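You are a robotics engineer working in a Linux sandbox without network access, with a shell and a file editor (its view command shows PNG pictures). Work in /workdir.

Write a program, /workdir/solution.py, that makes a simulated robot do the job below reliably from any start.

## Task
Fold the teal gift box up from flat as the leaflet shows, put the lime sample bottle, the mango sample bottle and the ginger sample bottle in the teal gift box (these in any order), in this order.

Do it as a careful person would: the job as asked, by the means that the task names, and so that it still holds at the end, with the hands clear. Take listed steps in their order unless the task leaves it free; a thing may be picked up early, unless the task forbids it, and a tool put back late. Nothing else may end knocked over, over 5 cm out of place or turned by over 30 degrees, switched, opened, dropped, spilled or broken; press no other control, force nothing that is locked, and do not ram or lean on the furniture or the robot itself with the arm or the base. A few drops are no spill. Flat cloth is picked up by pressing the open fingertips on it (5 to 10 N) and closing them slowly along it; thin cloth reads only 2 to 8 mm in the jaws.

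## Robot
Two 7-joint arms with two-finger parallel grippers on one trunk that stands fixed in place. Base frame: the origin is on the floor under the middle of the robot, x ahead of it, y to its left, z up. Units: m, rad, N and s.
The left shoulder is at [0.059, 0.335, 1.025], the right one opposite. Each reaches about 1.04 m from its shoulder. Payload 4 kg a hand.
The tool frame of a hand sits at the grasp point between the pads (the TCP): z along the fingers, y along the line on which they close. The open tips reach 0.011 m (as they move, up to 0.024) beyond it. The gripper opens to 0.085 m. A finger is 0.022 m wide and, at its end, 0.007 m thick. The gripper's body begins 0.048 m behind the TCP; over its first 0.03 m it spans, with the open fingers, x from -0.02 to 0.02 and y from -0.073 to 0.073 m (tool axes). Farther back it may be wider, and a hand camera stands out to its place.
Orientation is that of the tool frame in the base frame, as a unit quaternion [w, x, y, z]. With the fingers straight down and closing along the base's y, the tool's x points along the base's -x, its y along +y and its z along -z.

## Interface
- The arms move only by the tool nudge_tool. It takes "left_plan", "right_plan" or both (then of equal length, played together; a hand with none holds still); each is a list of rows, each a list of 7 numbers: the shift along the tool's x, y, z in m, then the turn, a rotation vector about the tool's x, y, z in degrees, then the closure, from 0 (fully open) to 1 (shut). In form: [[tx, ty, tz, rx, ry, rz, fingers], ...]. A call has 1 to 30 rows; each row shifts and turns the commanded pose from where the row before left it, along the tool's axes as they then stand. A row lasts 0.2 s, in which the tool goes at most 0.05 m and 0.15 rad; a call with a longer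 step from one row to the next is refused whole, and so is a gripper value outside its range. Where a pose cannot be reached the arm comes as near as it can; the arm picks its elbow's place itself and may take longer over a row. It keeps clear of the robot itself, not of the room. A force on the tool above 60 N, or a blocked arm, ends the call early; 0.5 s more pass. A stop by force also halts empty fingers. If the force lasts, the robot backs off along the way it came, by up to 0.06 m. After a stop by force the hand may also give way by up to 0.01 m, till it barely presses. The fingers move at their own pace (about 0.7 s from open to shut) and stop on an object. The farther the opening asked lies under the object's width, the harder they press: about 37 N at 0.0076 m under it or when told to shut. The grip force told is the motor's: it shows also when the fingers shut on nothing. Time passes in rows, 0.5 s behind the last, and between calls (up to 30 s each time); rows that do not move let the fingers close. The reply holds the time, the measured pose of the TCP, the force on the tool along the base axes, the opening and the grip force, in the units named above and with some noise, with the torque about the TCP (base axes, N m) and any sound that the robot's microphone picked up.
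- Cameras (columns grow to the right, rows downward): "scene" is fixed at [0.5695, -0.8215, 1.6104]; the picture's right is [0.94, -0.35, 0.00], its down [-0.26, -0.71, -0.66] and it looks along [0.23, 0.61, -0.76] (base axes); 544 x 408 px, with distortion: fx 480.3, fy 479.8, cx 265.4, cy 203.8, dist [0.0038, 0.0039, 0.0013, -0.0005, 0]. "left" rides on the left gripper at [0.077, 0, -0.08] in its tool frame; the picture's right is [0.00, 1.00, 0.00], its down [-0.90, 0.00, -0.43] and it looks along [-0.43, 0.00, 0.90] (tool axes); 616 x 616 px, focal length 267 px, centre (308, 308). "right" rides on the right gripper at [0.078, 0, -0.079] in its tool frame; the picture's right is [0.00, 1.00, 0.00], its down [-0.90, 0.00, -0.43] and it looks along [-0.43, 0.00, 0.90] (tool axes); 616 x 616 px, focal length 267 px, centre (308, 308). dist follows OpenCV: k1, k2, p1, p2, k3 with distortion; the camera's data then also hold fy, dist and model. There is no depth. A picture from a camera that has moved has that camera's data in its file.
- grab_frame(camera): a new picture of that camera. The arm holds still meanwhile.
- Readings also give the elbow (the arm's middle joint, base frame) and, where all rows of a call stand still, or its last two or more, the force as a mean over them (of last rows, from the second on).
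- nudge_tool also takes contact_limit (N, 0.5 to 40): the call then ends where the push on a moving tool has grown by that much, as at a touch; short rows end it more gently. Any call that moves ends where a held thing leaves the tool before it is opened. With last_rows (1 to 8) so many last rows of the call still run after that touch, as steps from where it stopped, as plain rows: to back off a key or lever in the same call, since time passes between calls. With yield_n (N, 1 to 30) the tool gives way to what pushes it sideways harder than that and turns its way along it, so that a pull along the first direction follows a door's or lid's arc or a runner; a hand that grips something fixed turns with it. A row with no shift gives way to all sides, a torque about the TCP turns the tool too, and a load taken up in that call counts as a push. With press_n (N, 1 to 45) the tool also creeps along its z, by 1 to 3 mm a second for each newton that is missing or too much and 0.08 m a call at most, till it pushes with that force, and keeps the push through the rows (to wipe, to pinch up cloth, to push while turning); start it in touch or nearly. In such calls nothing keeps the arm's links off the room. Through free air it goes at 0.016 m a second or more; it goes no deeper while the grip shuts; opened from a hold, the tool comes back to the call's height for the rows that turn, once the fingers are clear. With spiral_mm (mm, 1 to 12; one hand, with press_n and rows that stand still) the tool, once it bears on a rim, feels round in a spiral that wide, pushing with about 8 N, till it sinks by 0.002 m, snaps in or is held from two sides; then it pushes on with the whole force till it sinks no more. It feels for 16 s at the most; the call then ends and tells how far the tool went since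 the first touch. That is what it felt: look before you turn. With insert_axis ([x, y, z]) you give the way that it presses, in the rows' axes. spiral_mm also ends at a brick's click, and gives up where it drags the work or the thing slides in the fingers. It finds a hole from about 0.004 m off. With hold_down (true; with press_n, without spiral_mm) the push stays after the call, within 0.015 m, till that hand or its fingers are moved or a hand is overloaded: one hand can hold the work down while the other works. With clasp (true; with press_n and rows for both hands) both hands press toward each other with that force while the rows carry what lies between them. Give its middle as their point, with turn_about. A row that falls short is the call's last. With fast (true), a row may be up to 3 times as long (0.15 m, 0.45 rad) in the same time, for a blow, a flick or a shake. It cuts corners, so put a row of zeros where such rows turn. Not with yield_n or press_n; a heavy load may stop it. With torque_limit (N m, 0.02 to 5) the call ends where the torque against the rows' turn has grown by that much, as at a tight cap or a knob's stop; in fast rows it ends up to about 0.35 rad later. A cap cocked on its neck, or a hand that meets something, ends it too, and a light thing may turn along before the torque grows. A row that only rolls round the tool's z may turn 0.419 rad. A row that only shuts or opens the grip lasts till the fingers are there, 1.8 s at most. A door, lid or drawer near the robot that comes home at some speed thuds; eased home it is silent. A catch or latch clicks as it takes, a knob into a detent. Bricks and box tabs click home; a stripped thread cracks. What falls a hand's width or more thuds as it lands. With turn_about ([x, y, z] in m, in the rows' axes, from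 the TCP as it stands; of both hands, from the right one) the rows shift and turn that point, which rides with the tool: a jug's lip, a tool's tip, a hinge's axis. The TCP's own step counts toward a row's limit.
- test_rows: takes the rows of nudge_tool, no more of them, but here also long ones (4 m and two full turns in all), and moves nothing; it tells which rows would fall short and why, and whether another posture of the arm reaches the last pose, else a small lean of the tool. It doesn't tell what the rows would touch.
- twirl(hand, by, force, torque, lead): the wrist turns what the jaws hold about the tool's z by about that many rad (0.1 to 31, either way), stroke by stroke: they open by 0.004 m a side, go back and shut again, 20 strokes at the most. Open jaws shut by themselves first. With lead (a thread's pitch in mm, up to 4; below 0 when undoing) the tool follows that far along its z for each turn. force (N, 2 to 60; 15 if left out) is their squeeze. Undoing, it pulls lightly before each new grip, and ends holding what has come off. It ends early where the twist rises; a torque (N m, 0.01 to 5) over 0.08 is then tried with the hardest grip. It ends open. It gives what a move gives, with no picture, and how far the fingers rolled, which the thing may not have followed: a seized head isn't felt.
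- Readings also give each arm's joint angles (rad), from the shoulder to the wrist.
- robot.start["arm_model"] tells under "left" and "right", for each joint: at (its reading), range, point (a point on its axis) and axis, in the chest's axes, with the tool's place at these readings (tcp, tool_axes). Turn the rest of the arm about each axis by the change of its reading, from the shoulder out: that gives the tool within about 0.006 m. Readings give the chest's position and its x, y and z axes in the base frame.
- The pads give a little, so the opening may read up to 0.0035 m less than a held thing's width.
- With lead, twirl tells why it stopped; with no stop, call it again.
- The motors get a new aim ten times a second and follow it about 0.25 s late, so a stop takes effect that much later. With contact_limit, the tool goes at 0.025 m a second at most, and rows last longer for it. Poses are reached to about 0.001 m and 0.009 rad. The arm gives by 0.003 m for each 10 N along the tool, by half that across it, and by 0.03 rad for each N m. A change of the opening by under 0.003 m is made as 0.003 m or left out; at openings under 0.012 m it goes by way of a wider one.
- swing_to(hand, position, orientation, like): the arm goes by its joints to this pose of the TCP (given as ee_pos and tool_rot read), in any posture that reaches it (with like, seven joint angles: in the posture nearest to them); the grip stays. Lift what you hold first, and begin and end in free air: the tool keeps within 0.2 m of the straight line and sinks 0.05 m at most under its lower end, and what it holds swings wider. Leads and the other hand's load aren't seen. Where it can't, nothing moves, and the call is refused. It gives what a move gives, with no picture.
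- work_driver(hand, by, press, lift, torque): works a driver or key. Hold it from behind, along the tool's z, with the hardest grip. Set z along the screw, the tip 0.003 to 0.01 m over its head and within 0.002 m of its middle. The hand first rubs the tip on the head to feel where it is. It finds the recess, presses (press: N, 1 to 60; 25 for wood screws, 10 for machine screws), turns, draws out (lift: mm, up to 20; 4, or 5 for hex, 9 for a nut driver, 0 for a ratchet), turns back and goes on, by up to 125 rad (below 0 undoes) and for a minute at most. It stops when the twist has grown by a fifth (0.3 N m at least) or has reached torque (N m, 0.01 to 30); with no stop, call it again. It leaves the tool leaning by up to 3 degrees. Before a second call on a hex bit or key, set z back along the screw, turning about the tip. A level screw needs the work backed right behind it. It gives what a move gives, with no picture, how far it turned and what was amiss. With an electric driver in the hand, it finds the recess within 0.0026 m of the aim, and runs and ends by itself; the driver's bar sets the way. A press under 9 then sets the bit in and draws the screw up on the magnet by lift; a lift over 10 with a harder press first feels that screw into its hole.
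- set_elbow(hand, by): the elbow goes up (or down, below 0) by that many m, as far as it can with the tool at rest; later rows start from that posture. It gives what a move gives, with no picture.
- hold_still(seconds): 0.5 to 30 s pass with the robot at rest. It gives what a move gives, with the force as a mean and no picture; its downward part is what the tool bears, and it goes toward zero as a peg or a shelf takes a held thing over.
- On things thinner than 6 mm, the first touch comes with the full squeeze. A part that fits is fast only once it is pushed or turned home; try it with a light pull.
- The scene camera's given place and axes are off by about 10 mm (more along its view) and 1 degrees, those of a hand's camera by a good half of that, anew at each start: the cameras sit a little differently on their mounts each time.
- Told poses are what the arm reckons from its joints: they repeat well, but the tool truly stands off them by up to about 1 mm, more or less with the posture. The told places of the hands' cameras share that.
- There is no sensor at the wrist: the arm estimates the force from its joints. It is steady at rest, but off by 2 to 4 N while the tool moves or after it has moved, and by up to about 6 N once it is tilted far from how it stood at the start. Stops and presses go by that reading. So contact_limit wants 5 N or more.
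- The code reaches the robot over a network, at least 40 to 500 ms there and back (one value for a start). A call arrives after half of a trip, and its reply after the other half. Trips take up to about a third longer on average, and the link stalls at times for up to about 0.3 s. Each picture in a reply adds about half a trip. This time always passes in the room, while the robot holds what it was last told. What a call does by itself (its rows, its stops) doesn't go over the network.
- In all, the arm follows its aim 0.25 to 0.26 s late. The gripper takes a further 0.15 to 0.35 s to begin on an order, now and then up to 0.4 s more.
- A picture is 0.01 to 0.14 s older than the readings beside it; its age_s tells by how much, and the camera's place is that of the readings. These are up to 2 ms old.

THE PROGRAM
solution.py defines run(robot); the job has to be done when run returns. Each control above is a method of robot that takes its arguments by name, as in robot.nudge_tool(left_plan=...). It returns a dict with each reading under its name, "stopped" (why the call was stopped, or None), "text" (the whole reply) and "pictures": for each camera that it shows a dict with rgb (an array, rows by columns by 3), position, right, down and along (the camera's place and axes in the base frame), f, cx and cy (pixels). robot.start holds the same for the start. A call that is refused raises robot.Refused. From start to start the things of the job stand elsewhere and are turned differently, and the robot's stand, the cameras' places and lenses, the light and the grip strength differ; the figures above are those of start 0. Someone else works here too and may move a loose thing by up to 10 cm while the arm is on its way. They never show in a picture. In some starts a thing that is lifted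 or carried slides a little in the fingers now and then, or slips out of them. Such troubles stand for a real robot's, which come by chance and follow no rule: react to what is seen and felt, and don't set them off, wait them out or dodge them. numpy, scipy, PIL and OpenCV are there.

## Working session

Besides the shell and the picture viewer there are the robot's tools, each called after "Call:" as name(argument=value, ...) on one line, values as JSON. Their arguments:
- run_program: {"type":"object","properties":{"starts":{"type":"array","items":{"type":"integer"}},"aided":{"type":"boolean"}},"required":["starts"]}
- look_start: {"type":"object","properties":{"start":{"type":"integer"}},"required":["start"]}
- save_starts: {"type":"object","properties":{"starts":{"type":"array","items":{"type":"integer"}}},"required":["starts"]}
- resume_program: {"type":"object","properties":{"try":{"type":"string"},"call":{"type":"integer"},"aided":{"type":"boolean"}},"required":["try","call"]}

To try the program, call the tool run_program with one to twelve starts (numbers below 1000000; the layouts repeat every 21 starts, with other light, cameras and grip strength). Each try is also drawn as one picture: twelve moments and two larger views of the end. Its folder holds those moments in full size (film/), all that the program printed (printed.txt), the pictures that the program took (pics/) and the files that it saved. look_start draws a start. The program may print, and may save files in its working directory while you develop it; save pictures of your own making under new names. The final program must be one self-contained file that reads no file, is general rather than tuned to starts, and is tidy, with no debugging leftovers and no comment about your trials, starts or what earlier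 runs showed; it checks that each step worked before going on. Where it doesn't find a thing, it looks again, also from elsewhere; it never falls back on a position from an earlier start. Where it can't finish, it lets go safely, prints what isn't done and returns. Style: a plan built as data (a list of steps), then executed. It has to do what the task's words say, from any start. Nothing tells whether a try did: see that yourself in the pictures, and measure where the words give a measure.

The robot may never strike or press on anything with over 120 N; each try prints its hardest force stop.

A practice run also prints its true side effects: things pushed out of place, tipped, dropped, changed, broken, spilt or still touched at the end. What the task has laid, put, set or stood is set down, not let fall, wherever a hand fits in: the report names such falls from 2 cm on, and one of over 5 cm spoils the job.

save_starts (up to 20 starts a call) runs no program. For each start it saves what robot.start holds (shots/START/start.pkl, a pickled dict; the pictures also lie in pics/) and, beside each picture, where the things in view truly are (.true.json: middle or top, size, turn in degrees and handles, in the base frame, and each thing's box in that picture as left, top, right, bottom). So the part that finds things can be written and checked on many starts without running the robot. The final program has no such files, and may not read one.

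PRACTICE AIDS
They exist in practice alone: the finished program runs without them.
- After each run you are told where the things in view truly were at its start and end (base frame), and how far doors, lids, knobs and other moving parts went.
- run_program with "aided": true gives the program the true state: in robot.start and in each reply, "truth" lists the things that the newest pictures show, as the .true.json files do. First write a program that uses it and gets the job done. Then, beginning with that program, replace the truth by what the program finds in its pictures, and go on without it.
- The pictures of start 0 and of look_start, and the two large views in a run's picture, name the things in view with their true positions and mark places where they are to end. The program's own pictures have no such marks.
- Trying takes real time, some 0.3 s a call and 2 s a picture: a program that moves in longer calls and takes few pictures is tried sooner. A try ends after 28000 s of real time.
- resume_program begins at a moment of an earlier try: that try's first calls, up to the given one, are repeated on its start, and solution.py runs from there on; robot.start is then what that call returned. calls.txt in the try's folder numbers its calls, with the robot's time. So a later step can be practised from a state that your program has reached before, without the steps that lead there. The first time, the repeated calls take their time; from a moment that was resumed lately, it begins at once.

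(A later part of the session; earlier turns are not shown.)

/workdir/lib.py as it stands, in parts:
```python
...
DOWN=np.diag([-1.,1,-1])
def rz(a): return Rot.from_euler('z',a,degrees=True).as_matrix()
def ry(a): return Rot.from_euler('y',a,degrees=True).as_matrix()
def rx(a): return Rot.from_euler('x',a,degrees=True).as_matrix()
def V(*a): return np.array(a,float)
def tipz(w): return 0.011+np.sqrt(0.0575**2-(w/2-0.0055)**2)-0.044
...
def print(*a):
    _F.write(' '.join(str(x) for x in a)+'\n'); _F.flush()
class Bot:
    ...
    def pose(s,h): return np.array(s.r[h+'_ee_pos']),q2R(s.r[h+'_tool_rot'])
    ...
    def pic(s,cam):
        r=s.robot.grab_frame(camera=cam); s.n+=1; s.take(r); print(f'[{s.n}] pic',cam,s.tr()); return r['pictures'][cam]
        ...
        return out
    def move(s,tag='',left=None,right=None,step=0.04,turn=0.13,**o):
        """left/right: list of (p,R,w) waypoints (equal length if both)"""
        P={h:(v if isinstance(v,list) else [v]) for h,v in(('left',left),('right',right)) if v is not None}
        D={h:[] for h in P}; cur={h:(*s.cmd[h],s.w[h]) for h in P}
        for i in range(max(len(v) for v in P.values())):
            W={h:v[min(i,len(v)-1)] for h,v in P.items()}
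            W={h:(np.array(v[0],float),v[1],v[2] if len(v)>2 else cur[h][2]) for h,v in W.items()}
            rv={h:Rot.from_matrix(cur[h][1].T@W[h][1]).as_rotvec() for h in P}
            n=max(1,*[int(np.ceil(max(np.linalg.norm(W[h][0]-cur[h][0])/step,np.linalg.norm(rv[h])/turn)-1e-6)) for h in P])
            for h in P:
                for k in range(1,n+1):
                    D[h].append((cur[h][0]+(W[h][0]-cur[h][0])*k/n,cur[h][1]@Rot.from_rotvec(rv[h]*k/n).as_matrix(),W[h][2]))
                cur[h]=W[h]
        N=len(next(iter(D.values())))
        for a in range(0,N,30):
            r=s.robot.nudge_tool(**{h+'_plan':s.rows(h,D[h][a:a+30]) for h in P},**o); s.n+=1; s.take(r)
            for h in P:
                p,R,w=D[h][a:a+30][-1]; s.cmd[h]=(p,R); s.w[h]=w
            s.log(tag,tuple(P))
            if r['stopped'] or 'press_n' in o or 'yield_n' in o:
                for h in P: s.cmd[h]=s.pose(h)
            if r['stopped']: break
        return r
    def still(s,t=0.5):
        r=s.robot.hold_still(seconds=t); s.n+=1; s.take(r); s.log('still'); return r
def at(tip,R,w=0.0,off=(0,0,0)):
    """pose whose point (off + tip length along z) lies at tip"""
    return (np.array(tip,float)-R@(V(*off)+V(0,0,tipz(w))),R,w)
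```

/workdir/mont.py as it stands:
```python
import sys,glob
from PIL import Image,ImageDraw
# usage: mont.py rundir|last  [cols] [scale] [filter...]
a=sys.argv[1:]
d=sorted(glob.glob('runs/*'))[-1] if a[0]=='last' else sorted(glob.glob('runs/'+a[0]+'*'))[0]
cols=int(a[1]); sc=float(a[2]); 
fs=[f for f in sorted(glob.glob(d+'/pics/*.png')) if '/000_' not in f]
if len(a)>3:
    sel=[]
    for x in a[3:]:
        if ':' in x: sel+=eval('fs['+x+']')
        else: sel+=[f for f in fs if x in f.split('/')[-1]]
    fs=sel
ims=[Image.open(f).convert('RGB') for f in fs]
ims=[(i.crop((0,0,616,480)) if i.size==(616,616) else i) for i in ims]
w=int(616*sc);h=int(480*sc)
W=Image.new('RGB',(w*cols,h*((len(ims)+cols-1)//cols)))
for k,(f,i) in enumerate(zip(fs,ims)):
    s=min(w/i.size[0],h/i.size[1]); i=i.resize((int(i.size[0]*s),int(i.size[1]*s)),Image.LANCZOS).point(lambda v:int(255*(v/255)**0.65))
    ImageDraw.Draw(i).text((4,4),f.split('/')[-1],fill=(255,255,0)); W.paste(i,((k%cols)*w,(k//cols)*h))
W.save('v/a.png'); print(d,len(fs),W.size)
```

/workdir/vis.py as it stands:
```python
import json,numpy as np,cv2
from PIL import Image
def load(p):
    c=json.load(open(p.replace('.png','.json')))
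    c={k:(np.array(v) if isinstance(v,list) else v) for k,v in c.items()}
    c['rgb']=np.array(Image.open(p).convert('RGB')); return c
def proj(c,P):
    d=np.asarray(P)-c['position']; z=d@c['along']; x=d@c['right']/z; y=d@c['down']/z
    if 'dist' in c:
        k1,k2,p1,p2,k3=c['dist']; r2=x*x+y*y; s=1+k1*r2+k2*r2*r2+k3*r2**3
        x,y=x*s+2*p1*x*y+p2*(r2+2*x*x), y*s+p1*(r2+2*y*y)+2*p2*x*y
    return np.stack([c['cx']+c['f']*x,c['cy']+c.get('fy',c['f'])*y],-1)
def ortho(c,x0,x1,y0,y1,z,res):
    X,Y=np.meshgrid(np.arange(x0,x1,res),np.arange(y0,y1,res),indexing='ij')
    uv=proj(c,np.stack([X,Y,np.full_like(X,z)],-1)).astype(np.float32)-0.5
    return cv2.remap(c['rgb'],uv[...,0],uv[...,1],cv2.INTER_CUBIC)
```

Call:
run_program(starts=[0], aided=true)

```text
start 0: the program ran to its end; ended at 52 s after 23 calls; force stops 0; side effects: gift tray is still touched; picture: runs/010_start0/film.png
truly, at the start (base frame, m): teal gift box middle [0.675, -0.165, 0.723], turned -90.0 degrees; lime sample bottle middle [0.672, 0.194, 0.768], turned -5.0 degrees; teal gift box inside top [0.679, -0.165, 0.725], turned -90.0 degrees; mango sample bottle middle [0.768, 0.238, 0.768], turned 52.0 degrees; ginger sample bottle middle [0.791, -0.437, 0.768], turned 42.0 degrees; teal gift box front wall middle [0.589, -0.165, 0.723], turned to 0.0 degrees (shut 90.0, open 0.0); teal gift box right front ear middle [0.591, -0.302, 0.723], turned to 0.0 degrees (shut 90.0, open 0.0); teal gift box right outer wall middle [0.675, -0.303, 0.723], turned to 0.0 degrees (shut 90.0, open 0.0); teal gift box right wall top middle [0.675, -0.33, 0.723], turned to 0.0 degrees (shut 90.0, open 0.0); teal gift box right inner wall middle [0.675, -0.357, 0.723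], turned to 0.0 degrees (shut 90.0, open 0.0); teal gift box left front ear middle [0.591, -0.028, 0.723], turned to 0.0 degrees (shut 90.0, open 0.0); teal gift box left inner wall middle [0.675, 0.026, 0.723], turned to 0.0 degrees (shut 90.0, open 0.0); bamboo board middle [0.73, -0.165, 0.722], turned -90.0 degrees; teal gift box left outer wall middle [0.675, -0.028, 0.723], turned to 0.0 degrees (shut 90.0, open 0.0); teal gift box left wall top middle [0.675, 0.0, 0.723], turned to 0.0 degrees (shut 90.0, open 0.0); teal gift box back wall middle [0.761, -0.165, 0.723], turned to 0.0 degrees (shut 90.0, open 0.0)
truly, at the end (base frame, m): teal gift box middle [0.624, -0.164, 0.723], turned -91.0 degrees; lime sample bottle middle [0.672, 0.194, 0.768], turned -5.0 degrees; teal gift box inside top [0.628, -0.164, 0.725], turned -91.0 degrees; mango sample bottle middle [0.768, 0.238, 0.768], turned 52.0 degrees; ginger sample bottle middle [0.791, -0.437, 0.768], turned 42.0 degrees; teal gift box front wall middle [0.543, -0.163, 0.737], turned to 34.2 degrees (shut 90.0, open 0.0); teal gift box back wall middle [0.71, -0.166, 0.724], turned to 1.0 degrees (shut 90.0, open 0.0); bamboo board middle [0.73, -0.165, 0.722], turned -90.0 degrees; teal gift box right outer wall middle [0.622, -0.302, 0.724], turned to 0.1 degrees (shut 90.0, open 0.0); teal gift box left front ear middle [0.546, -0.026, 0.736], turned to 0.0 degrees (shut 90.0, open 0.0); teal gift box right back ear middle [0.706, -0.302, 0.724], turned to 0.1 degrees (shut 90.0, open 0.0); teal gift box right wall top middle [0.622, -0.329, 0.724], turned to -0.0 degrees (shut 90.0, open 0.0); teal gift box right front ear middle [0.542, -0.3, 0.736], turned to 0.0 degrees (shut 90.0, open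 0.0); teal gift box right inner wall middle [0.621, -0.356, 0.724], turned to -0.0 degrees (shut 90.0, open 0.0); teal gift box left outer wall middle [0.626, -0.027, 0.724], turned to 0.1 degrees (shut 90.0, open 0.0); teal gift box left back ear middle [0.711, -0.029, 0.724], turned to 0.1 degrees (shut 90.0, open 0.0)
truly, parts that move: teal gift box front wall turns from 90 (shut) to 0 (open) degrees: 0 at the start, 0 to 71.3 on the way, 34.2 at the end; teal gift box right front ear turns from 90 (shut) to 0 (open) degrees: 0 at the start, 0 to 0 on the way, 0 at the end; teal gift box right outer wall turns from 90 (shut) to 0 (open) degrees: 0 at the start, 0 to 0.1 on the way, 0.1 at the end; teal gift box right wall top turns from 90 (shut) to 0 (open) degrees: 0 at the start, 0 to 0 on the way, -0 at the end; teal gift box right inner wall turns from 90 (shut) to 0 (open) degrees: 0 at the start, 0 to 0 on the way, -0 at the end; teal gift box left front ear turns from 90 (shut) to 0 (open) degrees: 0 at the start, 0 to 0 on the way, 0 at the end; teal gift box left inner wall turns from 90 (shut) to 0 (open) degrees: 0 at the start, 0 to 0 on the way, -0 at the end; teal gift box left outer wall turns from 90 (shut) to 0 (open) degrees: 0 at the start, 0 to 0.1 on the way, 0.1 at the end
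```

```bash
cd /workdir; ./lg; python3 mont.py last 3 0.8
```

```text
11:15:48
runs/010_start0
[1] 5.8 pre: L e(-0.2,-0.3,-0.4;0.1) F[0.5, 1.9, 2.0] w0.0 R e(-0.3,0.2,-0.0;0.0) F[0.1, 0.8, 0.6] w85.1  | (675,-165,723 y0 t0) 
[2] 8.7 touch: R e(0.6,0.7,11.9;0.1) F[-0.6, 0.2, 0.5] w85.1 stopped in row 10 (right hand): touch | (675,-165,723 y0 t0) 
z [ 0.8006 -0.1643  0.7219]
[3] 11.4 push: R e(-0.9,0.6,-0.4;0.1) F[0.9, 0.5, 1.5] w85.1  | (619,-165,724 y0 t0) 
[4] 14.3 tohold: R e(-1.0,1.1,-0.5;0.3) F[2.6, -1.5, -0.9] w0.0  | (619,-165,724 y0 t0) 
[5] 16.2 press: R e(-0.5,0.8,-8.9;0.5) F[-7.2, -2.1, 24.6] w0.0  | (619,-165,723 y0 t0) 
[6] 21.2 w: L e(-0.9,-0.9,-0.5;0.3) F[1.4, 1.4, 2.1] w0.0  | (619,-165,723 y0 t0) 
[7] pic left (619,-165,723 y0 t0) 
[8] 23.4 0: L e(-1.1,0.8,-0.6;0.2) F[0.4, 1.5, 2.1] w0.0  | (619,-165,723 y0 t0) 
[9] 24.5 5: L e(-1.8,0.5,-1.3;0.0) F[-0.5, 0.7, 1.0] w0.0  | (619,-165,723 y0 t0) F=2 
[10] 25.6 10: L e(-1.3,0.2,-1.7;0.2) F[-0.2, 2.0, -2.9] w0.0  | (619,-165,723 y0 t0) F=6 
[11] 26.7 15: L e(-1.2,0.5,-1.1;0.2) F[0.0, 2.1, -4.5] w0.0  | (620,-165,723 y0 t0) F=10 
[12] 27.8 20: L e(-1.1,0.6,-1.8;0.2) F[-2.1, 4.1, -7.4] w0.0  | (620,-165,724 y0 t0) F=13 
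[13] 28.9 30: L e(-1.6,0.6,-2.0;0.3) F[-1.3, 3.3, -6.7] w0.0  | (620,-165,725 y0 t1) F=18 B=1 
[14] 30.6 back: L e(-1.1,-0.3,0.2;0.1) F[1.6, 1.9, 1.4] w0.0  | (620,-165,723 y0 t0) F=5 B=1 
[15] 32.3 30: L e(-2.2,0.7,-3.4;0.4) F[-3.3, 0.7, -4.9] w0.0  | (621,-165,724 y0 t0) F=18 B=1 
[16] 33.8 45: L e(-3.3,1.0,-2.6;0.4) F[-3.0, 2.9, -6.2] w0.0  | (622,-165,725 y0 t1) F=28 B=1 
[17] 35.3 60: L e(-3.1,1.2,-2.9;0.4) F[-4.3, 1.4, -5.2] w0.0  | (623,-165,724 y-1 t0) F=43 B=1 
[18] 37.9 back: L e(-1.4,0.4,-0.2;0.2) F[0.2, 2.4, 2.3] w0.0  | (623,-165,723 y-1 t0) F=19 B=1 
[19] 40.8 75: L e(-4.5,-0.4,-1.8;0.3) F[-6.0, 2.3, -0.4] w0.0  | (624,-164,723 y-1 t0) F=56 B=1 
[20] 42.1 90: L e(-4.2,-0.6,0.3;0.2) F[-7.5, 3.7, 0.4] w0.0  | (624,-164,723 y-1 t0) F=71 B=1 
[21] 45.0 back: L e(-1.4,0.1,-0.8;0.2) F[0.4, 2.3, 0.8] w0.0  | (624,-164,723 y-1 t0) F=34 B=1 
[22] 50.9 still: L e(-1.3,0.0,-0.3;0.1) F[0.5, 2.6, 0.8] w0.0 R e(4.7,1.0,0.1;0.7) F[-2.2, 0.6, 24.6] w0.0  | (624,-164,723 y-1 t0) F=34 B=1 
[23] pic left (624,-164,723 y-1 t0) F=34 B=1 
runs/010_start0 2 (1476, 384)
```

View /workdir/v/a.png

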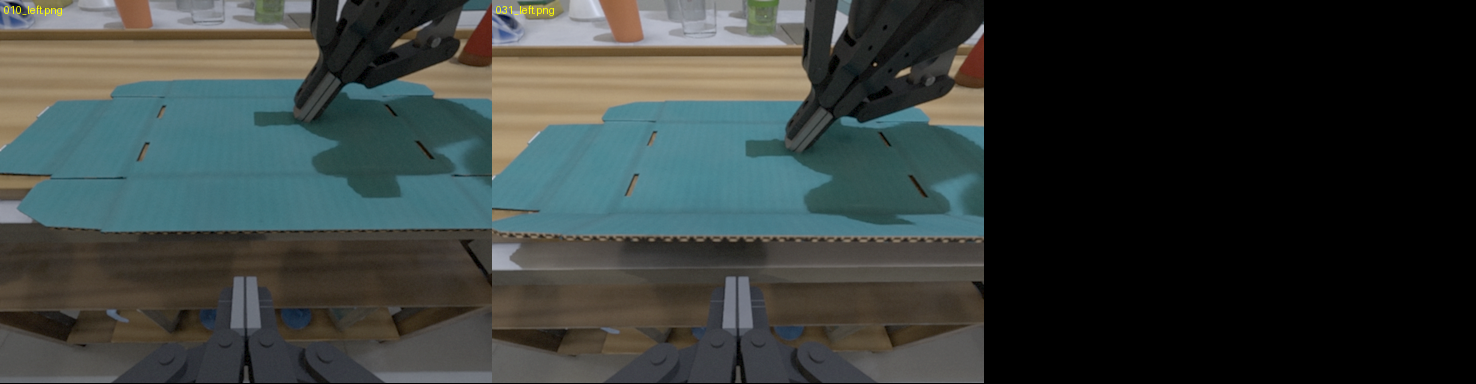

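```bash
cd /workdir; cat >> lib.py <<'E'
def touch(P,n,R,w=0.0):
    """pose whose fingertip corner deepest along -n lies in the plane (P,n), near P"""
    c=[V(sx*0.011,sy*(w/2+0.007),0) for sx in(-1,1) for sy in(-1,1)]
    d=np.array([(R@k)@n for k in c]); wt=np.exp(-(d-d.min())/0.001); wt/=wt.sum()
    off=sum(a*k for a,k in zip(wt,c))
    return at(P+n*((R@off)@n-d.min()),R,w,off)
E
cat > solution.py <<'E'
import sys; sys.path.insert(0,'/workdir')
from lib import *
def run(robot):
    b=Bot(robot)
    C=V(0.624,-0.164,0.722)
    H=C+V(-0.0615,0.07,0.0015)
    def arc(a,r=0.04):
        Rw=ry(-np.interp(a,[30,120],[60,20]))@rz(180)@DOWN
        a=np.radians(a); d=V(-np.cos(a),0,np.sin(a)); n=V(-np.sin(a),0,-np.cos(a))
        return touch(H+r*d+0.0015*n,n,Rw)
    def go(tag,*aa): b.move(tag,left=[arc(a) for a in aa],step=0.015)
    go('20',20)
    for top in (100,120,140,160,180):
        go(str(top),*range(40,top+1,20))
        go('back',*range(top-20,39,-20))
    b.still(20)
    go('150',*range(50,151,20)); b.still(20)
    b.pic('left')
    go('back',*range(140,39,-20))
    b.pic('left')
E
```

```text
(no output)
```

Call:
resume_program(try="runs/010_start0", call=23, aided=true)

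```text
start 0: the program ran to its end; ended at 133 s after 17 calls; force stops 1, the hardest at 60 N; side effects: gift tray is still touched; picture: runs/011_start0/film.png
truly, at the start (base frame, m): teal gift box middle [0.675, -0.165, 0.723], turned -90.0 degrees; lime sample bottle middle [0.672, 0.194, 0.768], turned -5.0 degrees; teal gift box inside top [0.679, -0.165, 0.725], turned -90.0 degrees; mango sample bottle middle [0.768, 0.238, 0.768], turned 52.0 degrees; ginger sample bottle middle [0.791, -0.437, 0.768], turned 42.0 degrees; teal gift box front wall middle [0.589, -0.165, 0.723], turned to 0.0 degrees (shut 90.0, open 0.0); teal gift box right front ear middle [0.591, -0.302, 0.723], turned to 0.0 degrees (shut 90.0, open 0.0); teal gift box right outer wall middle [0.675, -0.303, 0.723], turned to 0.0 degrees (shut 90.0, open 0.0); teal gift box right wall top middle [0.675, -0.33, 0.723], turned to 0.0 degrees (shut 90.0, open 0.0); teal gift box right inner wall middle [0.675, -0.357, 0.723], turned to 0.0 degrees (shut 90.0, open 0.0); teal gift box left front ear middle [0.591, -0.028, 0.723], turned to 0.0 degrees (shut 90.0, open 0.0); teal gift box left inner wall middle [0.675, 0.026, 0.723], turned to 0.0 degrees (shut 90.0, open 0.0); bamboo board middle [0.73, -0.165, 0.722], turned -90.0 degrees; teal gift box left outer wall middle [0.675, -0.028, 0.723], turned to 0.0 degrees (shut 90.0, open 0.0); teal gift box left wall top middle [0.675, 0.0, 0.723], turned to 0.0 degrees (shut 90.0, open 0.0); teal gift box back wall middle [0.761, -0.165, 0.723], turned to 0.0 degrees (shut 90.0, open 0.0)
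truly, at the end (base frame, m): teal gift box middle [0.663, -0.171, 0.723], turned -109.0 degrees; lime sample bottle middle [0.672, 0.194, 0.768], turned -5.0 degrees; teal gift box inside top [0.666, -0.172, 0.725], turned -109.0 degrees; mango sample bottle middle [0.768, 0.238, 0.768], turned 52.0 degrees; ginger sample bottle middle [0.791, -0.437, 0.768], turned 42.0 degrees; teal gift box front wall middle [0.597, -0.148, 0.746], turned to 71.6 degrees (shut 90.0, open 0.0); bamboo board middle [0.73, -0.165, 0.722], turned -90.0 degrees; teal gift box back wall middle [0.744, -0.199, 0.724], turned to 1.0 degrees (shut 90.0, open 0.0); teal gift box right outer wall middle [0.618, -0.301, 0.724], turned to 0.1 degrees (shut 90.0, open 0.0); teal gift box right front ear middle [0.553, -0.278, 0.745], turned to -0.3 degrees (shut 90.0, open 0.0); teal gift box right wall top middle [0.609, -0.327, 0.724], turned to 0.0 degrees (shut 90.0, open 0.0); teal gift box right back ear middle [0.697, -0.328, 0.724], turned to 0.1 degrees (shut 90.0, open 0.0); teal gift box left front ear middle [0.643, -0.019, 0.745], turned to -0.2 degrees (shut 90.0, open 0.0); teal gift box right inner wall middle [0.6, -0.352, 0.724], turned to -0.0 degrees (shut 90.0, open 0.0); teal gift box left outer wall middle [0.708, -0.041, 0.724], turned to 0.1 degrees (shut 90.0, open 0.0); teal gift box left back ear middle [0.787, -0.069, 0.724], turned to 0.1 degrees (shut 90.0, open 0.0)
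truly, parts that move: teal gift box front wall turns from 90 (shut) to 0 (open) degrees: 0 at the start, 0 to 132.2 on the way, 71.6 at the end; teal gift box right front ear turns from 90 (shut) to 0 (open) degrees: 0 at the start, -0.3 to 0 on the way, -0.3 at the end; teal gift box right outer wall turns from 90 (shut) to 0 (open) degrees: 0 at the start, 0 to 0.4 on the way, 0.1 at the end; teal gift box right wall top turns from 90 (shut) to 0 (open) degrees: 0 at the start, 0 to 0 on the way, 0 at the end; teal gift box right inner wall turns from 90 (shut) to 0 (open) degrees: 0 at the start, 0 to 0 on the way, -0 at the end; teal gift box left front ear turns from 90 (shut) to 0 (open) degrees: 0 at the start, -0.3 to 0 on the way, -0.2 at the end; teal gift box left inner wall turns from 90 (shut) to 0 (open) degrees: 0 at the start, 0 to 0 on the way, -0 at the end; teal gift box left outer wall turns from 90 (shut) to 0 (open) degrees: 0 at the start, 0 to 0.2 on the way, 0.1 at the end
```

```bash
cd /workdir; ./lg; python3 mont.py last 3 0.8
```

```text
11:23:47
runs/011_start0
[1] 53.0 20: L e(-0.1,-0.4,0.4;0.1) F[1.7, -1.4, -0.2] w0.0  | (624,-164,723 y-1 t0) F=34 B=1 
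[2] 55.6 100: L e(-3.0,-0.2,-0.1;0.6) F[-6.1, 2.0, 0.8] w0.0  | (625,-164,723 y-1 t0) F=91 B=1 
[3] 57.9 back: L e(0.3,0.4,0.8;0.4) F[-0.2, 2.1, -0.1] w0.0  | (625,-164,723 y-1 t0) F=45 B=1 
[4] 60.7 120: L e(-2.8,-0.7,2.2;0.7) F[-5.1, -0.3, 0.8] w0.0  | (625,-164,723 y-1 t0) F=111 B=1 
[5] 64.0 back: L e(0.4,0.1,-0.4;0.0) F[0.3, 2.4, 1.4] w0.0  | (625,-164,723 y-1 t0) F=56 B=1 
[6] 66.9 140: L e(-0.7,-1.2,3.4;0.5) F[-5.5, 0.8, 3.5] w0.0  | (625,-164,723 y-1 t0) F=132 B=1 
[7] 69.6 back: L e(0.3,0.0,0.6;0.3) F[0.6, 1.8, -0.3] w0.0  | (625,-164,723 y-1 t0) F=67 B=1 
[8] 73.2 160: L e(-3.2,-3.5,13.4;0.5) F[-2.3, 1.3, 2.7] w0.0 stops so far: 1, the hardest at 60 N stopped in row 12 (right hand): the force on the tool passed its limit at 60 N (the readings are from after the stop); the commanded pose is now the measured one | (636,-165,723 y-5 t0) F=131 B=1 
[9] 76.3 back: L e(-0.7,0.9,-4.0;0.3) F[0.1, 2.3, 0.7] w0.0 stops so far: 1, the hardest at 60 N | (638,-165,723 y-5 t0) F=72 B=1 
[10] 80.1 180: L e(-2.0,0.3,-3.1;0.4) F[-5.6, 2.1, 6.1] w0.0 stops so far: 1, the hardest at 60 N | (663,-172,723 y-19 t0) F=80 B=1 
[11] 83.6 back: L e(-1.2,-0.2,-4.8;0.3) F[0.5, 1.9, 1.0] w0.0 stops so far: 1, the hardest at 60 N | (663,-171,723 y-19 t0) F=72 B=1 
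[12] 104.5 still: L e(-1.2,0.0,-5.3;0.3) F[0.3, 1.8, 1.6] w0.0 R e(1.0,-2.2,1.8;0.4) F[1.3, 0.6, 4.1] w0.0 stops so far: 1, the hardest at 60 N | (663,-171,723 y-19 t0) F=72 B=1 
[13] 107.9 150: L e(-0.9,0.6,-4.5;0.3) F[1.0, -0.2, 1.4] w0.0 stops so far: 1, the hardest at 60 N | (663,-171,723 y-19 t0) F=72 B=1 
[14] 128.9 still: L e(-0.9,0.6,-4.6;0.3) F[1.2, -0.2, 1.3] w0.0 R e(0.8,-2.0,1.7;0.3) F[1.1, 0.8, 4.3] w0.0 stops so far: 1, the hardest at 60 N | (663,-171,723 y-19 t0) F=72 B=1 
[15] pic left (663,-171,723 y-19 t0) F=72 B=1 
[16] 132.4 back: L e(-1.1,0.1,-4.1;0.2) F[0.5, 2.8, 0.6] w0.0 stops so far: 1, the hardest at 60 N | (663,-171,723 y-19 t0) F=72 B=1 
[17] pic left (663,-171,723 y-19 t0) F=72 B=1 
runs/011_start0 3 (1476, 384)
```

```bash
cd /workdir; sed -n 22,32p runs/011_start0/calls.txt; cat > solution.py <<'E'
import sys; sys.path.insert(0,'/workdir')
from lib import *
def run(robot):
    b=Bot(robot)
    C=V(0.625,-0.164,0.722)
    H=C+V(-0.0615,0.07,0.0015)
    def arc(a,r=0.04):
        Rw=ry(-np.interp(a,[30,120],[60,20]))@rz(180)@DOWN
        a=np.radians(a); d=V(-np.cos(a),0,np.sin(a)); n=V(-np.sin(a),0,-np.cos(a))
        return touch(H+r*d+0.0015*n,n,Rw)
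    def go(tag,*aa): b.move(tag,left=[arc(a) for a in aa],step=0.015)
    p,R=b.cmd['right']
    b.move('off',right=[(p+V(0,-0.03,0.05),R,0),(p+V(0.0,-0.12,0.08),R,0)])
    b.pic('right')
    for a in (150,160,170,180,190): go(str(a),a)
    b.pic('right')
    go('back',170,150,130,110,90,70)
    b.still(10)
    b.pic('right')
    # gripper portraits
    Rl=rz(180)@DOWN
    P=V(0.6,0.05,0.95)
    b.move('up',left=[(b.cmd['left'][0]+V(-0.03,0,0.1),b.cmd['left'][1],0),(P,Rl,0)],right=(V(0.6,-0.2,1.0),rx(90)@ry(25)@DOWN,0.085))
    b.pic('right')
    b.move('open',left=(P,Rl,0.085))
    b.pic('right')
    b.move('roll',left=(P,rz(90)@DOWN,0.085))
    b.pic('right')
    b.move('shut',left=(P,rz(90)@DOWN,0.0))
    b.pic('right')
E
```

```text
22 50.9 s hold_still
23 51.3 s grab_frame
24 53.0 s nudge_tool
25 55.6 s nudge_tool
26 57.9 s nudge_tool
27 60.7 s nudge_tool
28 64.0 s nudge_tool
29 66.9 s nudge_tool
30 69.6 s nudge_tool
31 73.2 s nudge_tool
32 76.3 s nudge_tool
```

Call:
resume_program(try="runs/011_start0", call=29, aided=true)

```text
start 0: the program ran to its end; ended at 106 s after 19 calls; force stops 0; side effects: none; picture: runs/012_start0/film.png
truly, at the start (base frame, m): teal gift box middle [0.675, -0.165, 0.723], turned -90.0 degrees; lime sample bottle middle [0.672, 0.194, 0.768], turned -5.0 degrees; teal gift box inside top [0.679, -0.165, 0.725], turned -90.0 degrees; mango sample bottle middle [0.768, 0.238, 0.768], turned 52.0 degrees; ginger sample bottle middle [0.791, -0.437, 0.768], turned 42.0 degrees; teal gift box front wall middle [0.589, -0.165, 0.723], turned to 0.0 degrees (shut 90.0, open 0.0); teal gift box right front ear middle [0.591, -0.302, 0.723], turned to 0.0 degrees (shut 90.0, open 0.0); teal gift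 box right outer wall middle [0.675, -0.303, 0.723], turned to 0.0 degrees (shut 90.0, open 0.0); teal gift box right wall top middle [0.675, -0.33, 0.723], turned to 0.0 degrees (shut 90.0, open 0.0); teal gift box right inner wall middle [0.675, -0.357, 0.723], turned to 0.0 degrees (shut 90.0, open 0.0); teal gift box left front ear middle [0.591, -0.028, 0.723], turned to 0.0 degrees (shut 90.0, open 0.0); teal gift box left inner wall middle [0.675, 0.026, 0.723], turned to 0.0 degrees (shut 90.0, open 0.0); bamboo board middle [0.73, -0.165, 0.722], turned -90.0 degrees; teal gift box left outer wall middle [0.675, -0.028, 0.723], turned to 0.0 degrees (shut 90.0, open 0.0); teal gift box left wall top middle [0.675, 0.0, 0.723], turned to 0.0 degrees (shut 90.0, open 0.0); teal gift box back wall middle [0.761, -0.165, 0.723], turned to 0.0 degrees (shut 90.0, open 0.0)
truly, at the end (base frame, m): teal gift box middle [0.677, -0.174, 0.723], turned -108.0 degrees; lime sample bottle middle [0.672, 0.194, 0.768], turned -5.0 degrees; teal gift box inside top [0.68, -0.175, 0.725], turned -108.0 degrees; mango sample bottle middle [0.768, 0.238, 0.768], turned 52.0 degrees; ginger sample bottle middle [0.791, -0.437, 0.768], turned 42.0 degrees; teal gift box left front ear middle [0.651, -0.022, 0.744], turned to -0.0 degrees (shut 90.0, open 0.0); teal gift box front wall middle [0.609, -0.152, 0.746], turned to 66.7 degrees (shut 90.0, open 0.0); teal gift box right front ear middle [0.568, -0.283, 0.744], turned to 0.0 degrees (shut 90.0, open 0.0); teal gift box left inner wall middle [0.735, 0.009, 0.724], turned to -0.0 degrees (shut 90.0, open 0.0); teal gift box left wall top middle [0.727, -0.017, 0.724], turned to -0.0 degrees (shut 90.0, open 0.0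); teal gift box left outer wall middle [0.718, -0.043, 0.723], turned to 0.0 degrees (shut 90.0, open 0.0); teal gift box right outer wall middle [0.635, -0.305, 0.724], turned to 0.0 degrees (shut 90.0, open 0.0); teal gift box right wall top middle [0.627, -0.331, 0.724], turned to -0.0 degrees (shut 90.0, open 0.0); bamboo board middle [0.73, -0.165, 0.722], turned -90.0 degrees; teal gift box right inner wall middle [0.618, -0.357, 0.724], turned to -0.0 degrees (shut 90.0, open 0.0); teal gift box back wall middle [0.758, -0.2, 0.724], turned to 1.0 degrees (shut 90.0, open 0.0)
truly, parts that move: teal gift box front wall turns from 90 (shut) to 0 (open) degrees: 0 at the start, 0 to 132.2 on the way, 66.7 at the end; teal gift box right front ear turns from 90 (shut) to 0 (open) degrees: 0 at the start, 0 to 0 on the way, 0 at the end; teal gift box right outer wall turns from 90 (shut) to 0 (open) degrees: 0 at the start, 0 to 0.1 on the way, 0 at the end; teal gift box right wall top turns from 90 (shut) to 0 (open) degrees: 0 at the start, 0 to 0 on the way, -0 at the end; teal gift box right inner wall turns from 90 (shut) to 0 (open) degrees: 0 at the start, 0 to 0 on the way, -0 at the end; teal gift box left front ear turns from 90 (shut) to 0 (open) degrees: 0 at the start, 0 to 0 on the way, -0 at the end; teal gift box left inner wall turns from 90 (shut) to 0 (open) degrees: 0 at the start, 0 to 0 on the way, -0 at the end; teal gift box left outer wall turns from 90 (shut) to 0 (open) degrees: 0 at the start, 0 to 0.1 on the way, 0 at the end
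```

```bash
cd /workdir; ./lg; python3 mont.py last 3 1
```

```text
11:28:48
runs/012_start0
[1] 69.0 off: R e(-3.8,-0.1,-13.1;1.2) F[1.8, 0.3, -0.5] w0.0  | (655,-170,723 y-11 t0) F=68 
[2] pic right (655,-170,723 y-11 t0) F=68 
[3] 71.5 150: L e(1.8,1.5,-2.3;0.5) F[-1.2, 2.2, 0.1] w0.0  | (659,-170,723 y-12 t0) F=67 
[4] 72.6 160: L e(1.6,0.6,-2.4;0.4) F[1.1, -0.7, 0.9] w0.0  | (668,-172,723 y-15 t0) F=67 
[5] 74.5 170: L e(1.8,1.9,-3.6;0.6) F[1.2, -0.8, 1.8] w0.0  | (676,-174,723 y-18 t0) F=67 
[6] 75.6 180: L e(1.6,1.3,-3.2;0.5) F[0.9, 0.6, 3.1] w0.0  | (676,-174,723 y-18 t0) F=67 
[7] 76.7 190: L e(2.4,1.2,3.6;0.5) F[-1.6, 2.6, 10.8] w0.0  | (676,-174,723 y-18 t0) F=67 
[8] pic right (677,-174,723 y-18 t0) F=67 
[9] 80.1 back: L e(1.6,1.4,-2.5;0.7) F[0.0, 1.5, 0.8] w0.0  | (677,-174,723 y-18 t0) F=67 B=1 
[10] 91.0 still: L e(1.1,1.3,-3.3;0.6) F[0.2, 2.1, 1.0] w0.0 R e(-3.8,0.0,-13.1;1.2) F[1.3, -0.2, -1.3] w0.0  | (677,-174,723 y-18 t0) F=67 B=1 
[11] pic right (677,-174,723 y-18 t0) F=67 B=1 
[12] 96.4 up: L e(-1.1,0.6,-2.7;0.4) F[0.8, 0.8, 1.4] w0.0 R e(-1.2,0.5,-13.8;1.2) F[1.8, -0.1, -0.3] w85.1  | (677,-174,723 y-18 t0) F=67 B=1 
[13] pic right (677,-174,723 y-18 t0) F=67 B=1 
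[14] 99.0 open: L e(-0.5,1.3,-2.7;0.4) F[0.2, -0.4, 1.2] w85.1  | (677,-174,723 y-18 t0) F=67 B=1 
[15] pic right (677,-174,723 y-18 t0) F=67 B=1 
[16] 103.1 roll: L e(-0.2,0.8,-2.7;0.5) F[0.5, 0.2, 0.5] w85.1  | (677,-174,723 y-18 t0) F=67 B=1 
[17] pic right (677,-174,723 y-18 t0) F=67 B=1 
[18] 105.6 shut: L e(-0.4,0.9,-2.7;0.5) F[0.0, -0.3, 0.8] w0.0  | (677,-174,723 y-18 t0) F=67 B=1 
[19] pic right (677,-174,723 y-18 t0) F=67 B=1 
runs/012_start0 7 (1848, 1440)
```

View /workdir/v/a.png

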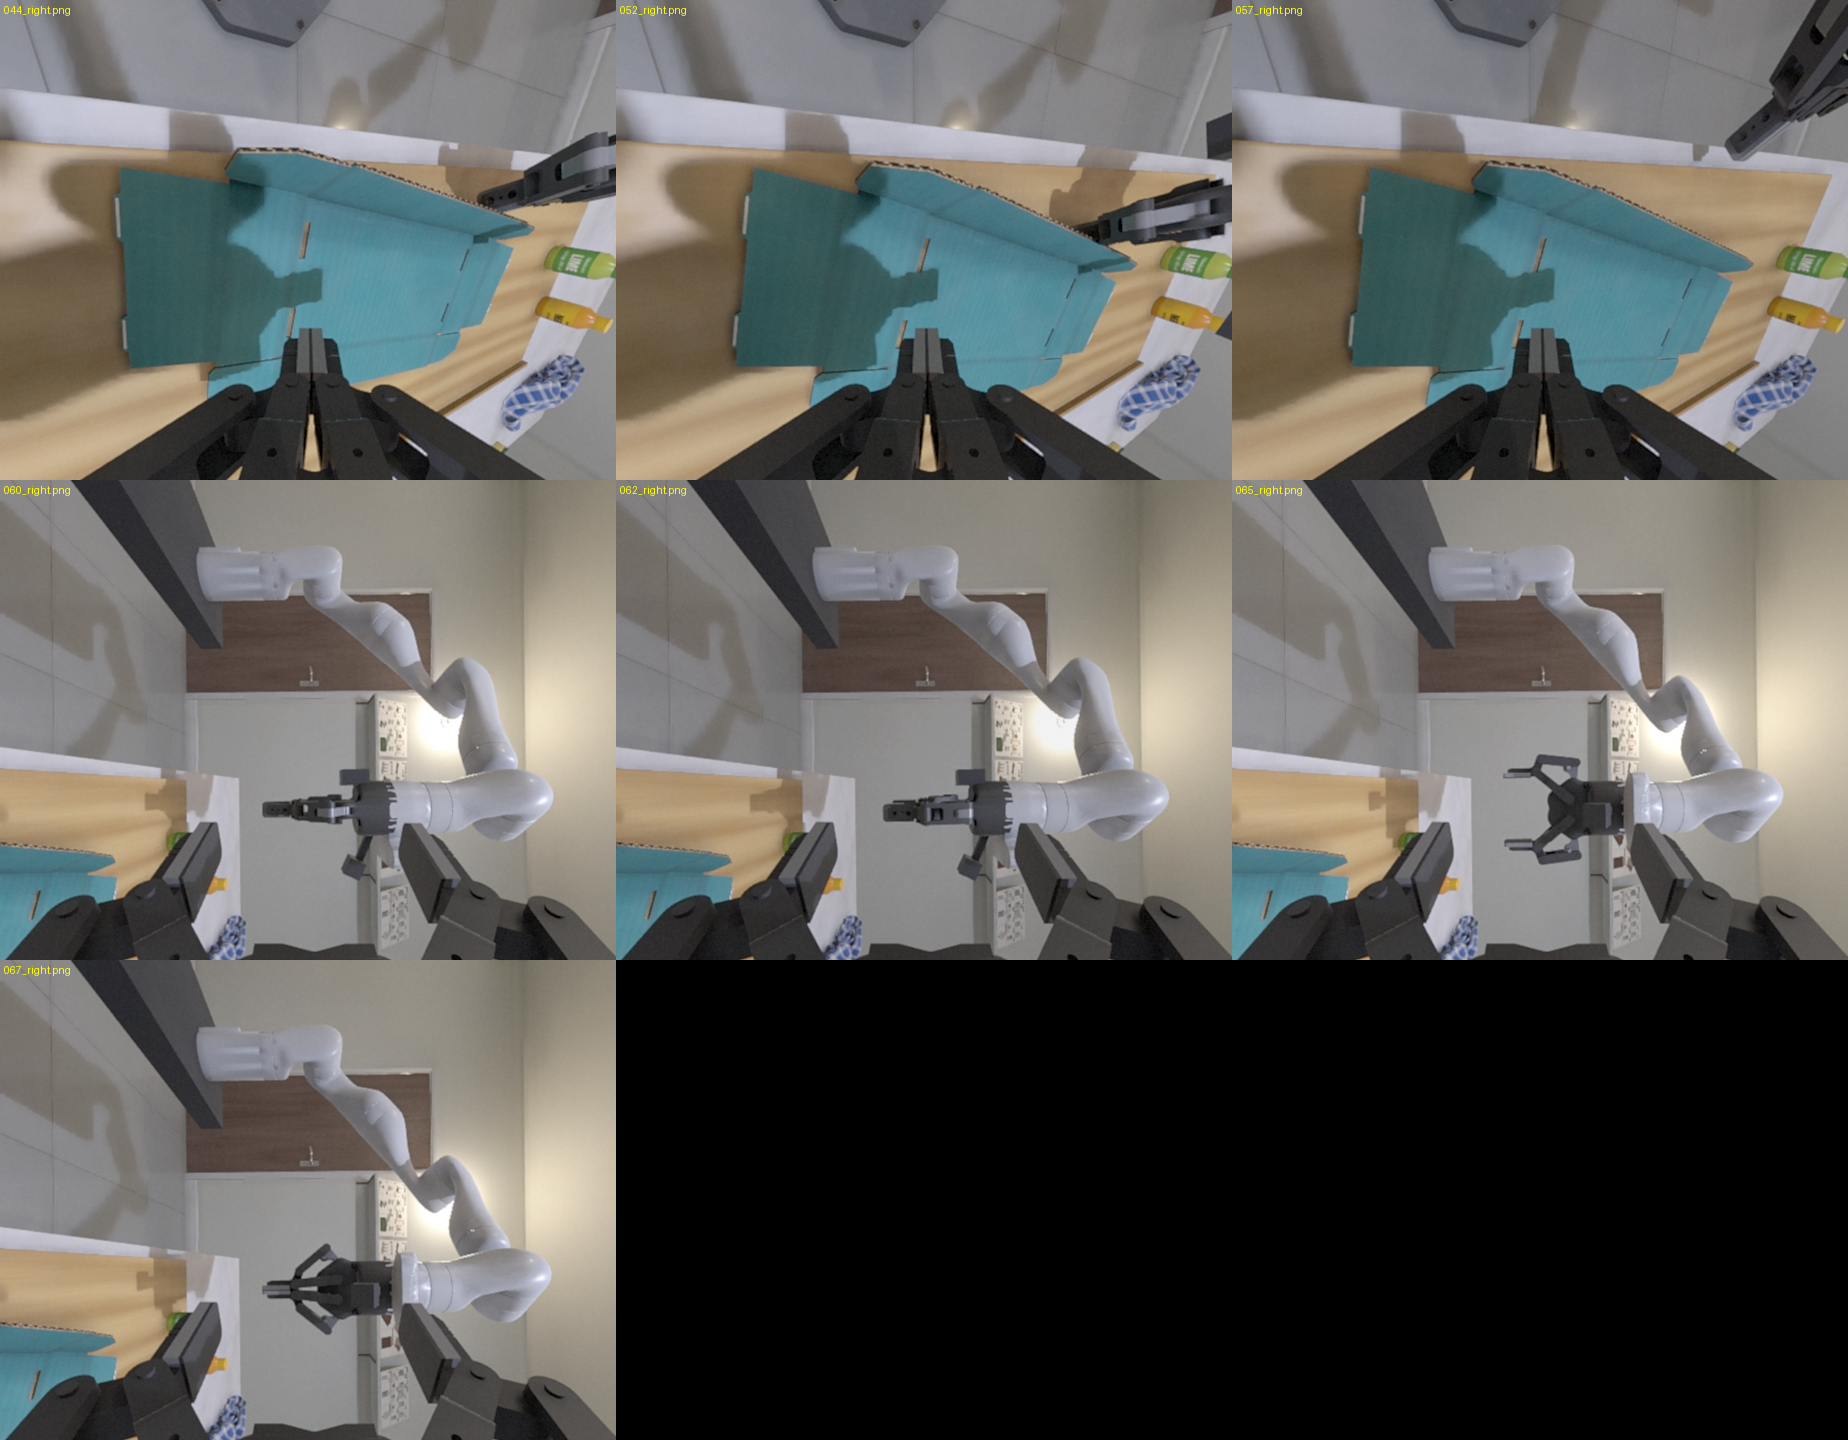

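```bash
cd /workdir; python3 - <<'E'
from vis import *
out=[]
for f,ax in (('060',1),('065',1),('067',1)):
    c=load(f'runs/012_start0/pics/{f}_right.png')
    res=0.0006
    P=np.array([0.5995,0.051,0.9473])
    A,Z=np.meshgrid(np.arange(-0.12,0.12,res),np.arange(0.36,-0.04,-res))
    W=np.stack([P[0]+A,np.full_like(A,P[1]),P[2]+Z],-1)
    uv=proj(c,W).astype(np.float32)-0.5
    im=cv2.remap(c['rgb'],uv[...,0],uv[...,1],cv2.INTER_CUBIC)
    im=(255*(im/255)**0.5).astype(np.uint8)
    for a in range(-100,101,20):
        j=int((a/1000+0.12)/res); im[:,j]=im[:,j]*0.7+np.array([70,0,0]); cv2.putText(im,str(a),(j-12,12),0,0.35,(255,255,0))
    for z in range(-20,341,20):
        i=int((0.36-z/1000)/res); im[i]=im[i]*0.7+np.array([70,0,0]); cv2.putText(im,str(z),(0,i),0,0.35,(255,255,0))
    out.append(im)
Image.fromarray(np.hstack(out)).resize((1800,1000)).save('v/a.png')
E
```

```text
(no output)
```

View /workdir/v/a.png

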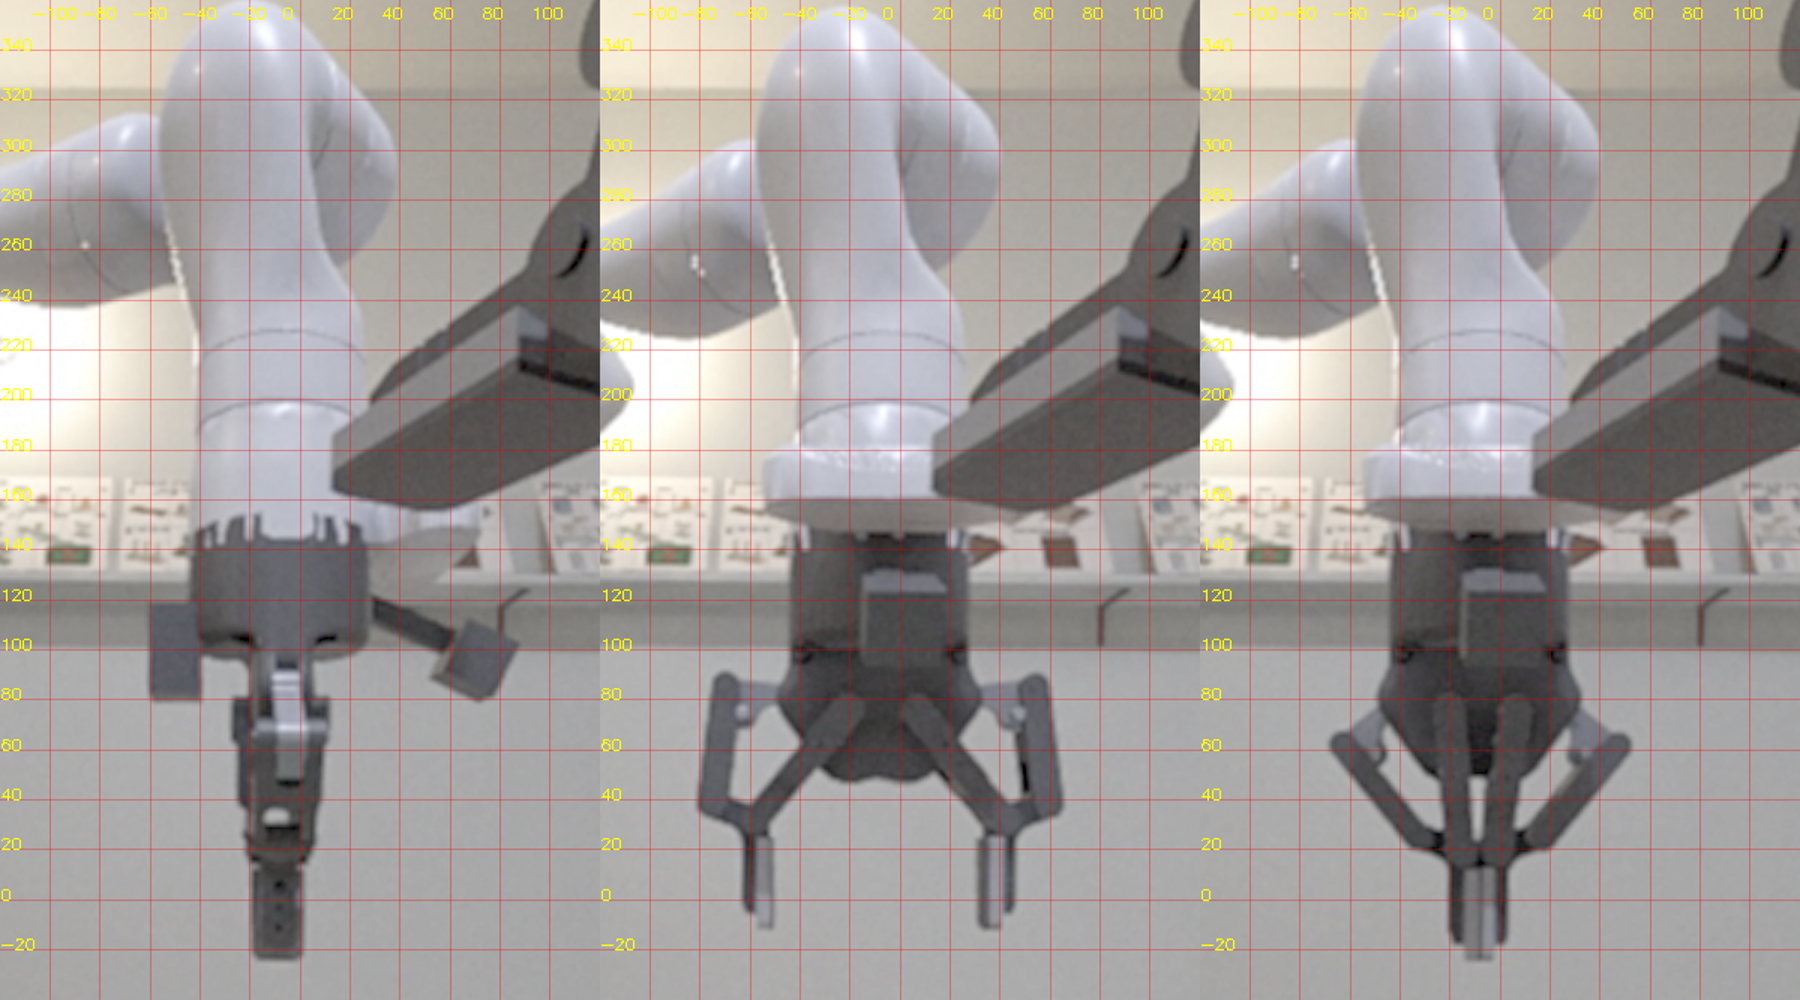

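```bash
cd /workdir; python3 - <<'E'
s=open('lib.py').read()
s=s.replace("step=0.04,turn=0.13,**o):","step=0.04,turn=0.13,sync=False,**o):")
s=s.replace("""            if r['stopped']: break
""","""            if r['stopped']: break
        if sync:
            for h in P:
                if np.linalg.norm(s.pose(h)[0]-s.cmd[h][0])>0.0015: s.cmd[h]=s.pose(h)
""")
open('lib.py','w').write(s)
E
cat > steps.py <<'E'
from lib import *
Z0=0.722; UP=V(0,0,1)
def boxpose(b):
    t=b.T['teal gift box']; return V(t['centre'][0],t['centre'][1],Z0), t['yaw']+90
def wrap(a,p=180): return (a+p/2)%p-p/2
def roll_to(b,h,p,a0,a1,w):
    n=int(abs(a1-a0)/80)+1; p0=b.cmd[h][0]
    return [(p0+(p-p0)*k/n,rz(a0+(a1-a0)*k/n)@DOWN,w) for k in range(1,n+1)]
def roll_of(b,h):
    x=b.cmd[h][1][:,0]; a=np.degrees(np.arctan2(-x[1],-x[0]))
    return (a+30)%360-30 if h=='left' else (a-30)%360-330
def hold(b,P,ang,force=25):
    hi=at(P+UP*0.085,DOWN,0.085)[0]
    b.move('tohold',right=roll_to(b,'right',hi,roll_of(b,'right'),ang,0.085)+[at(P+UP*0.008,rz(ang)@DOWN,0.085)])
    b.move('press',right=[(*b.cmd['right'],0.085)]*5,press_n=force,hold_down=True)
def unhold(b):
    p,R=b.pose('right'); b.cmd['right']=(p,R)
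    b.move('unhold',right=[(p+UP*0.02,R,0.085),(p+UP*0.1,R,0.085)],step=0.02,sync=True)
def push_out(b,dist):
    C,psi=boxpose(b)
    Rp=ry(-25)@DOWN; o=(0.011,0,0)
    b.move('pre',left=roll_to(b,'left',V(0.42,0.15,0.95),0,179,0),right=[at(C+V(0.122,0,0.12),Rp,0.085,o)]*2+[at(C+V(0.122,0.0,0.008),Rp,0.085,o)])
    b.move('touch',right=at(C+V(0.122,0.0,-0.012),Rp,0.085,o),step=0.002,contact_limit=5)
    p,R=b.cmd['right']; print('z',(p+R@V(0.011,0,tipz(0.085))))
    b.move('push',right=[(p+V(-0.0115-dist,0,0.0005),R,0.085)],step=0.008)
    b.move('off',right=[(p+V(-dist,0,0.01),R,0.085),(p+V(-dist-0.05,0,0.12),DOWN,0.085)],sync=True)
PARK=V(0.40,0.12,0.90)
def fold_long(b,top=185):
    C,psi=boxpose(b); psi=wrap(psi); F=rz(psi); X=F[:,0]
    hold(b,C+X*0.025,psi-180)
    C,psi=boxpose(b)
    H=C-X*0.0615+UP*0.0015
    Rw=rz(-15)@ry(-58)@rz(180)@DOWN
    def arc(a,r=0.039,lead=0):
        a=np.radians(a); d=-X*np.cos(a)+UP*np.sin(a); n=-X*np.sin(a)-UP*np.cos(a)
        return touch(H+X*lead+r*d+0.0015*n,n,Rw)
    p,R,w=arc(-10)
    b.move('under',left=[(p-X*0.05+UP*0.03,R,0),(p-X*0.04,R,0),(p,R,0)])
    b.move('fold',left=[arc(a,lead=np.interp(a,[0,90,180],[0,0.007,0.004])) for a in range(0,141,10)],step=0.015)
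    for a in (150,160,170,180,top): b.move(str(a),left=arc(a,lead=0.004))
    b.move('back',left=[arc(a,lead=0.003) for a in range(170,59,-15)]+[(H-X*0.08+UP*0.05,Rw,0),(PARK,Rw,0)],sync=True)
    unhold(b)
def turn(b,by,to,via):
    C,psi=boxpose(b); psi=wrap(psi); X=rz(psi)[:,0]
    a0=psi-270
    g=lambda C,a,z,w: at(C-rz(psi+a)[:,0]*0.0615+UP*z,rz(a0+a)@DOWN,w)
    b.move('topinch',right=roll_to(b,'right',g(C,0,0.1,0.05)[0],roll_of(b,'right'),a0,0.05)+[g(C,0,0.02,0.05)])
    b.move('pinch',right=[g(C,0,0.02,0.0)])
    b.move('turn',right=[g(via,0,0.021,0)]+[g(via,a,0.021,0) for a in np.linspace(0,by-psi,int(abs(by)/7)+1)[1:]]+[g(to,by-psi,0.02,0)],step=0.015)
    b.move('open',right=[g(to,by-psi,0.023,0.04)])
    b.move('up',right=[g(to,by-psi,0.11,0.04)],sync=True)
E
cat > solution.py <<'E'
import sys; sys.path.insert(0,'/workdir')
from steps import *
def run(robot):
    b=Bot(robot)
    C,_=boxpose(b)
    push_out(b,0.052)
    fold_long(b)
    b.pic('right')
    turn(b,180,V(0.623,C[1],Z0),V(0.575,C[1],Z0))
    b.pic('scene')
    fold_long(b)
    b.pic('right')
    b.pic('scene')
E
```

```text
(no output)
```

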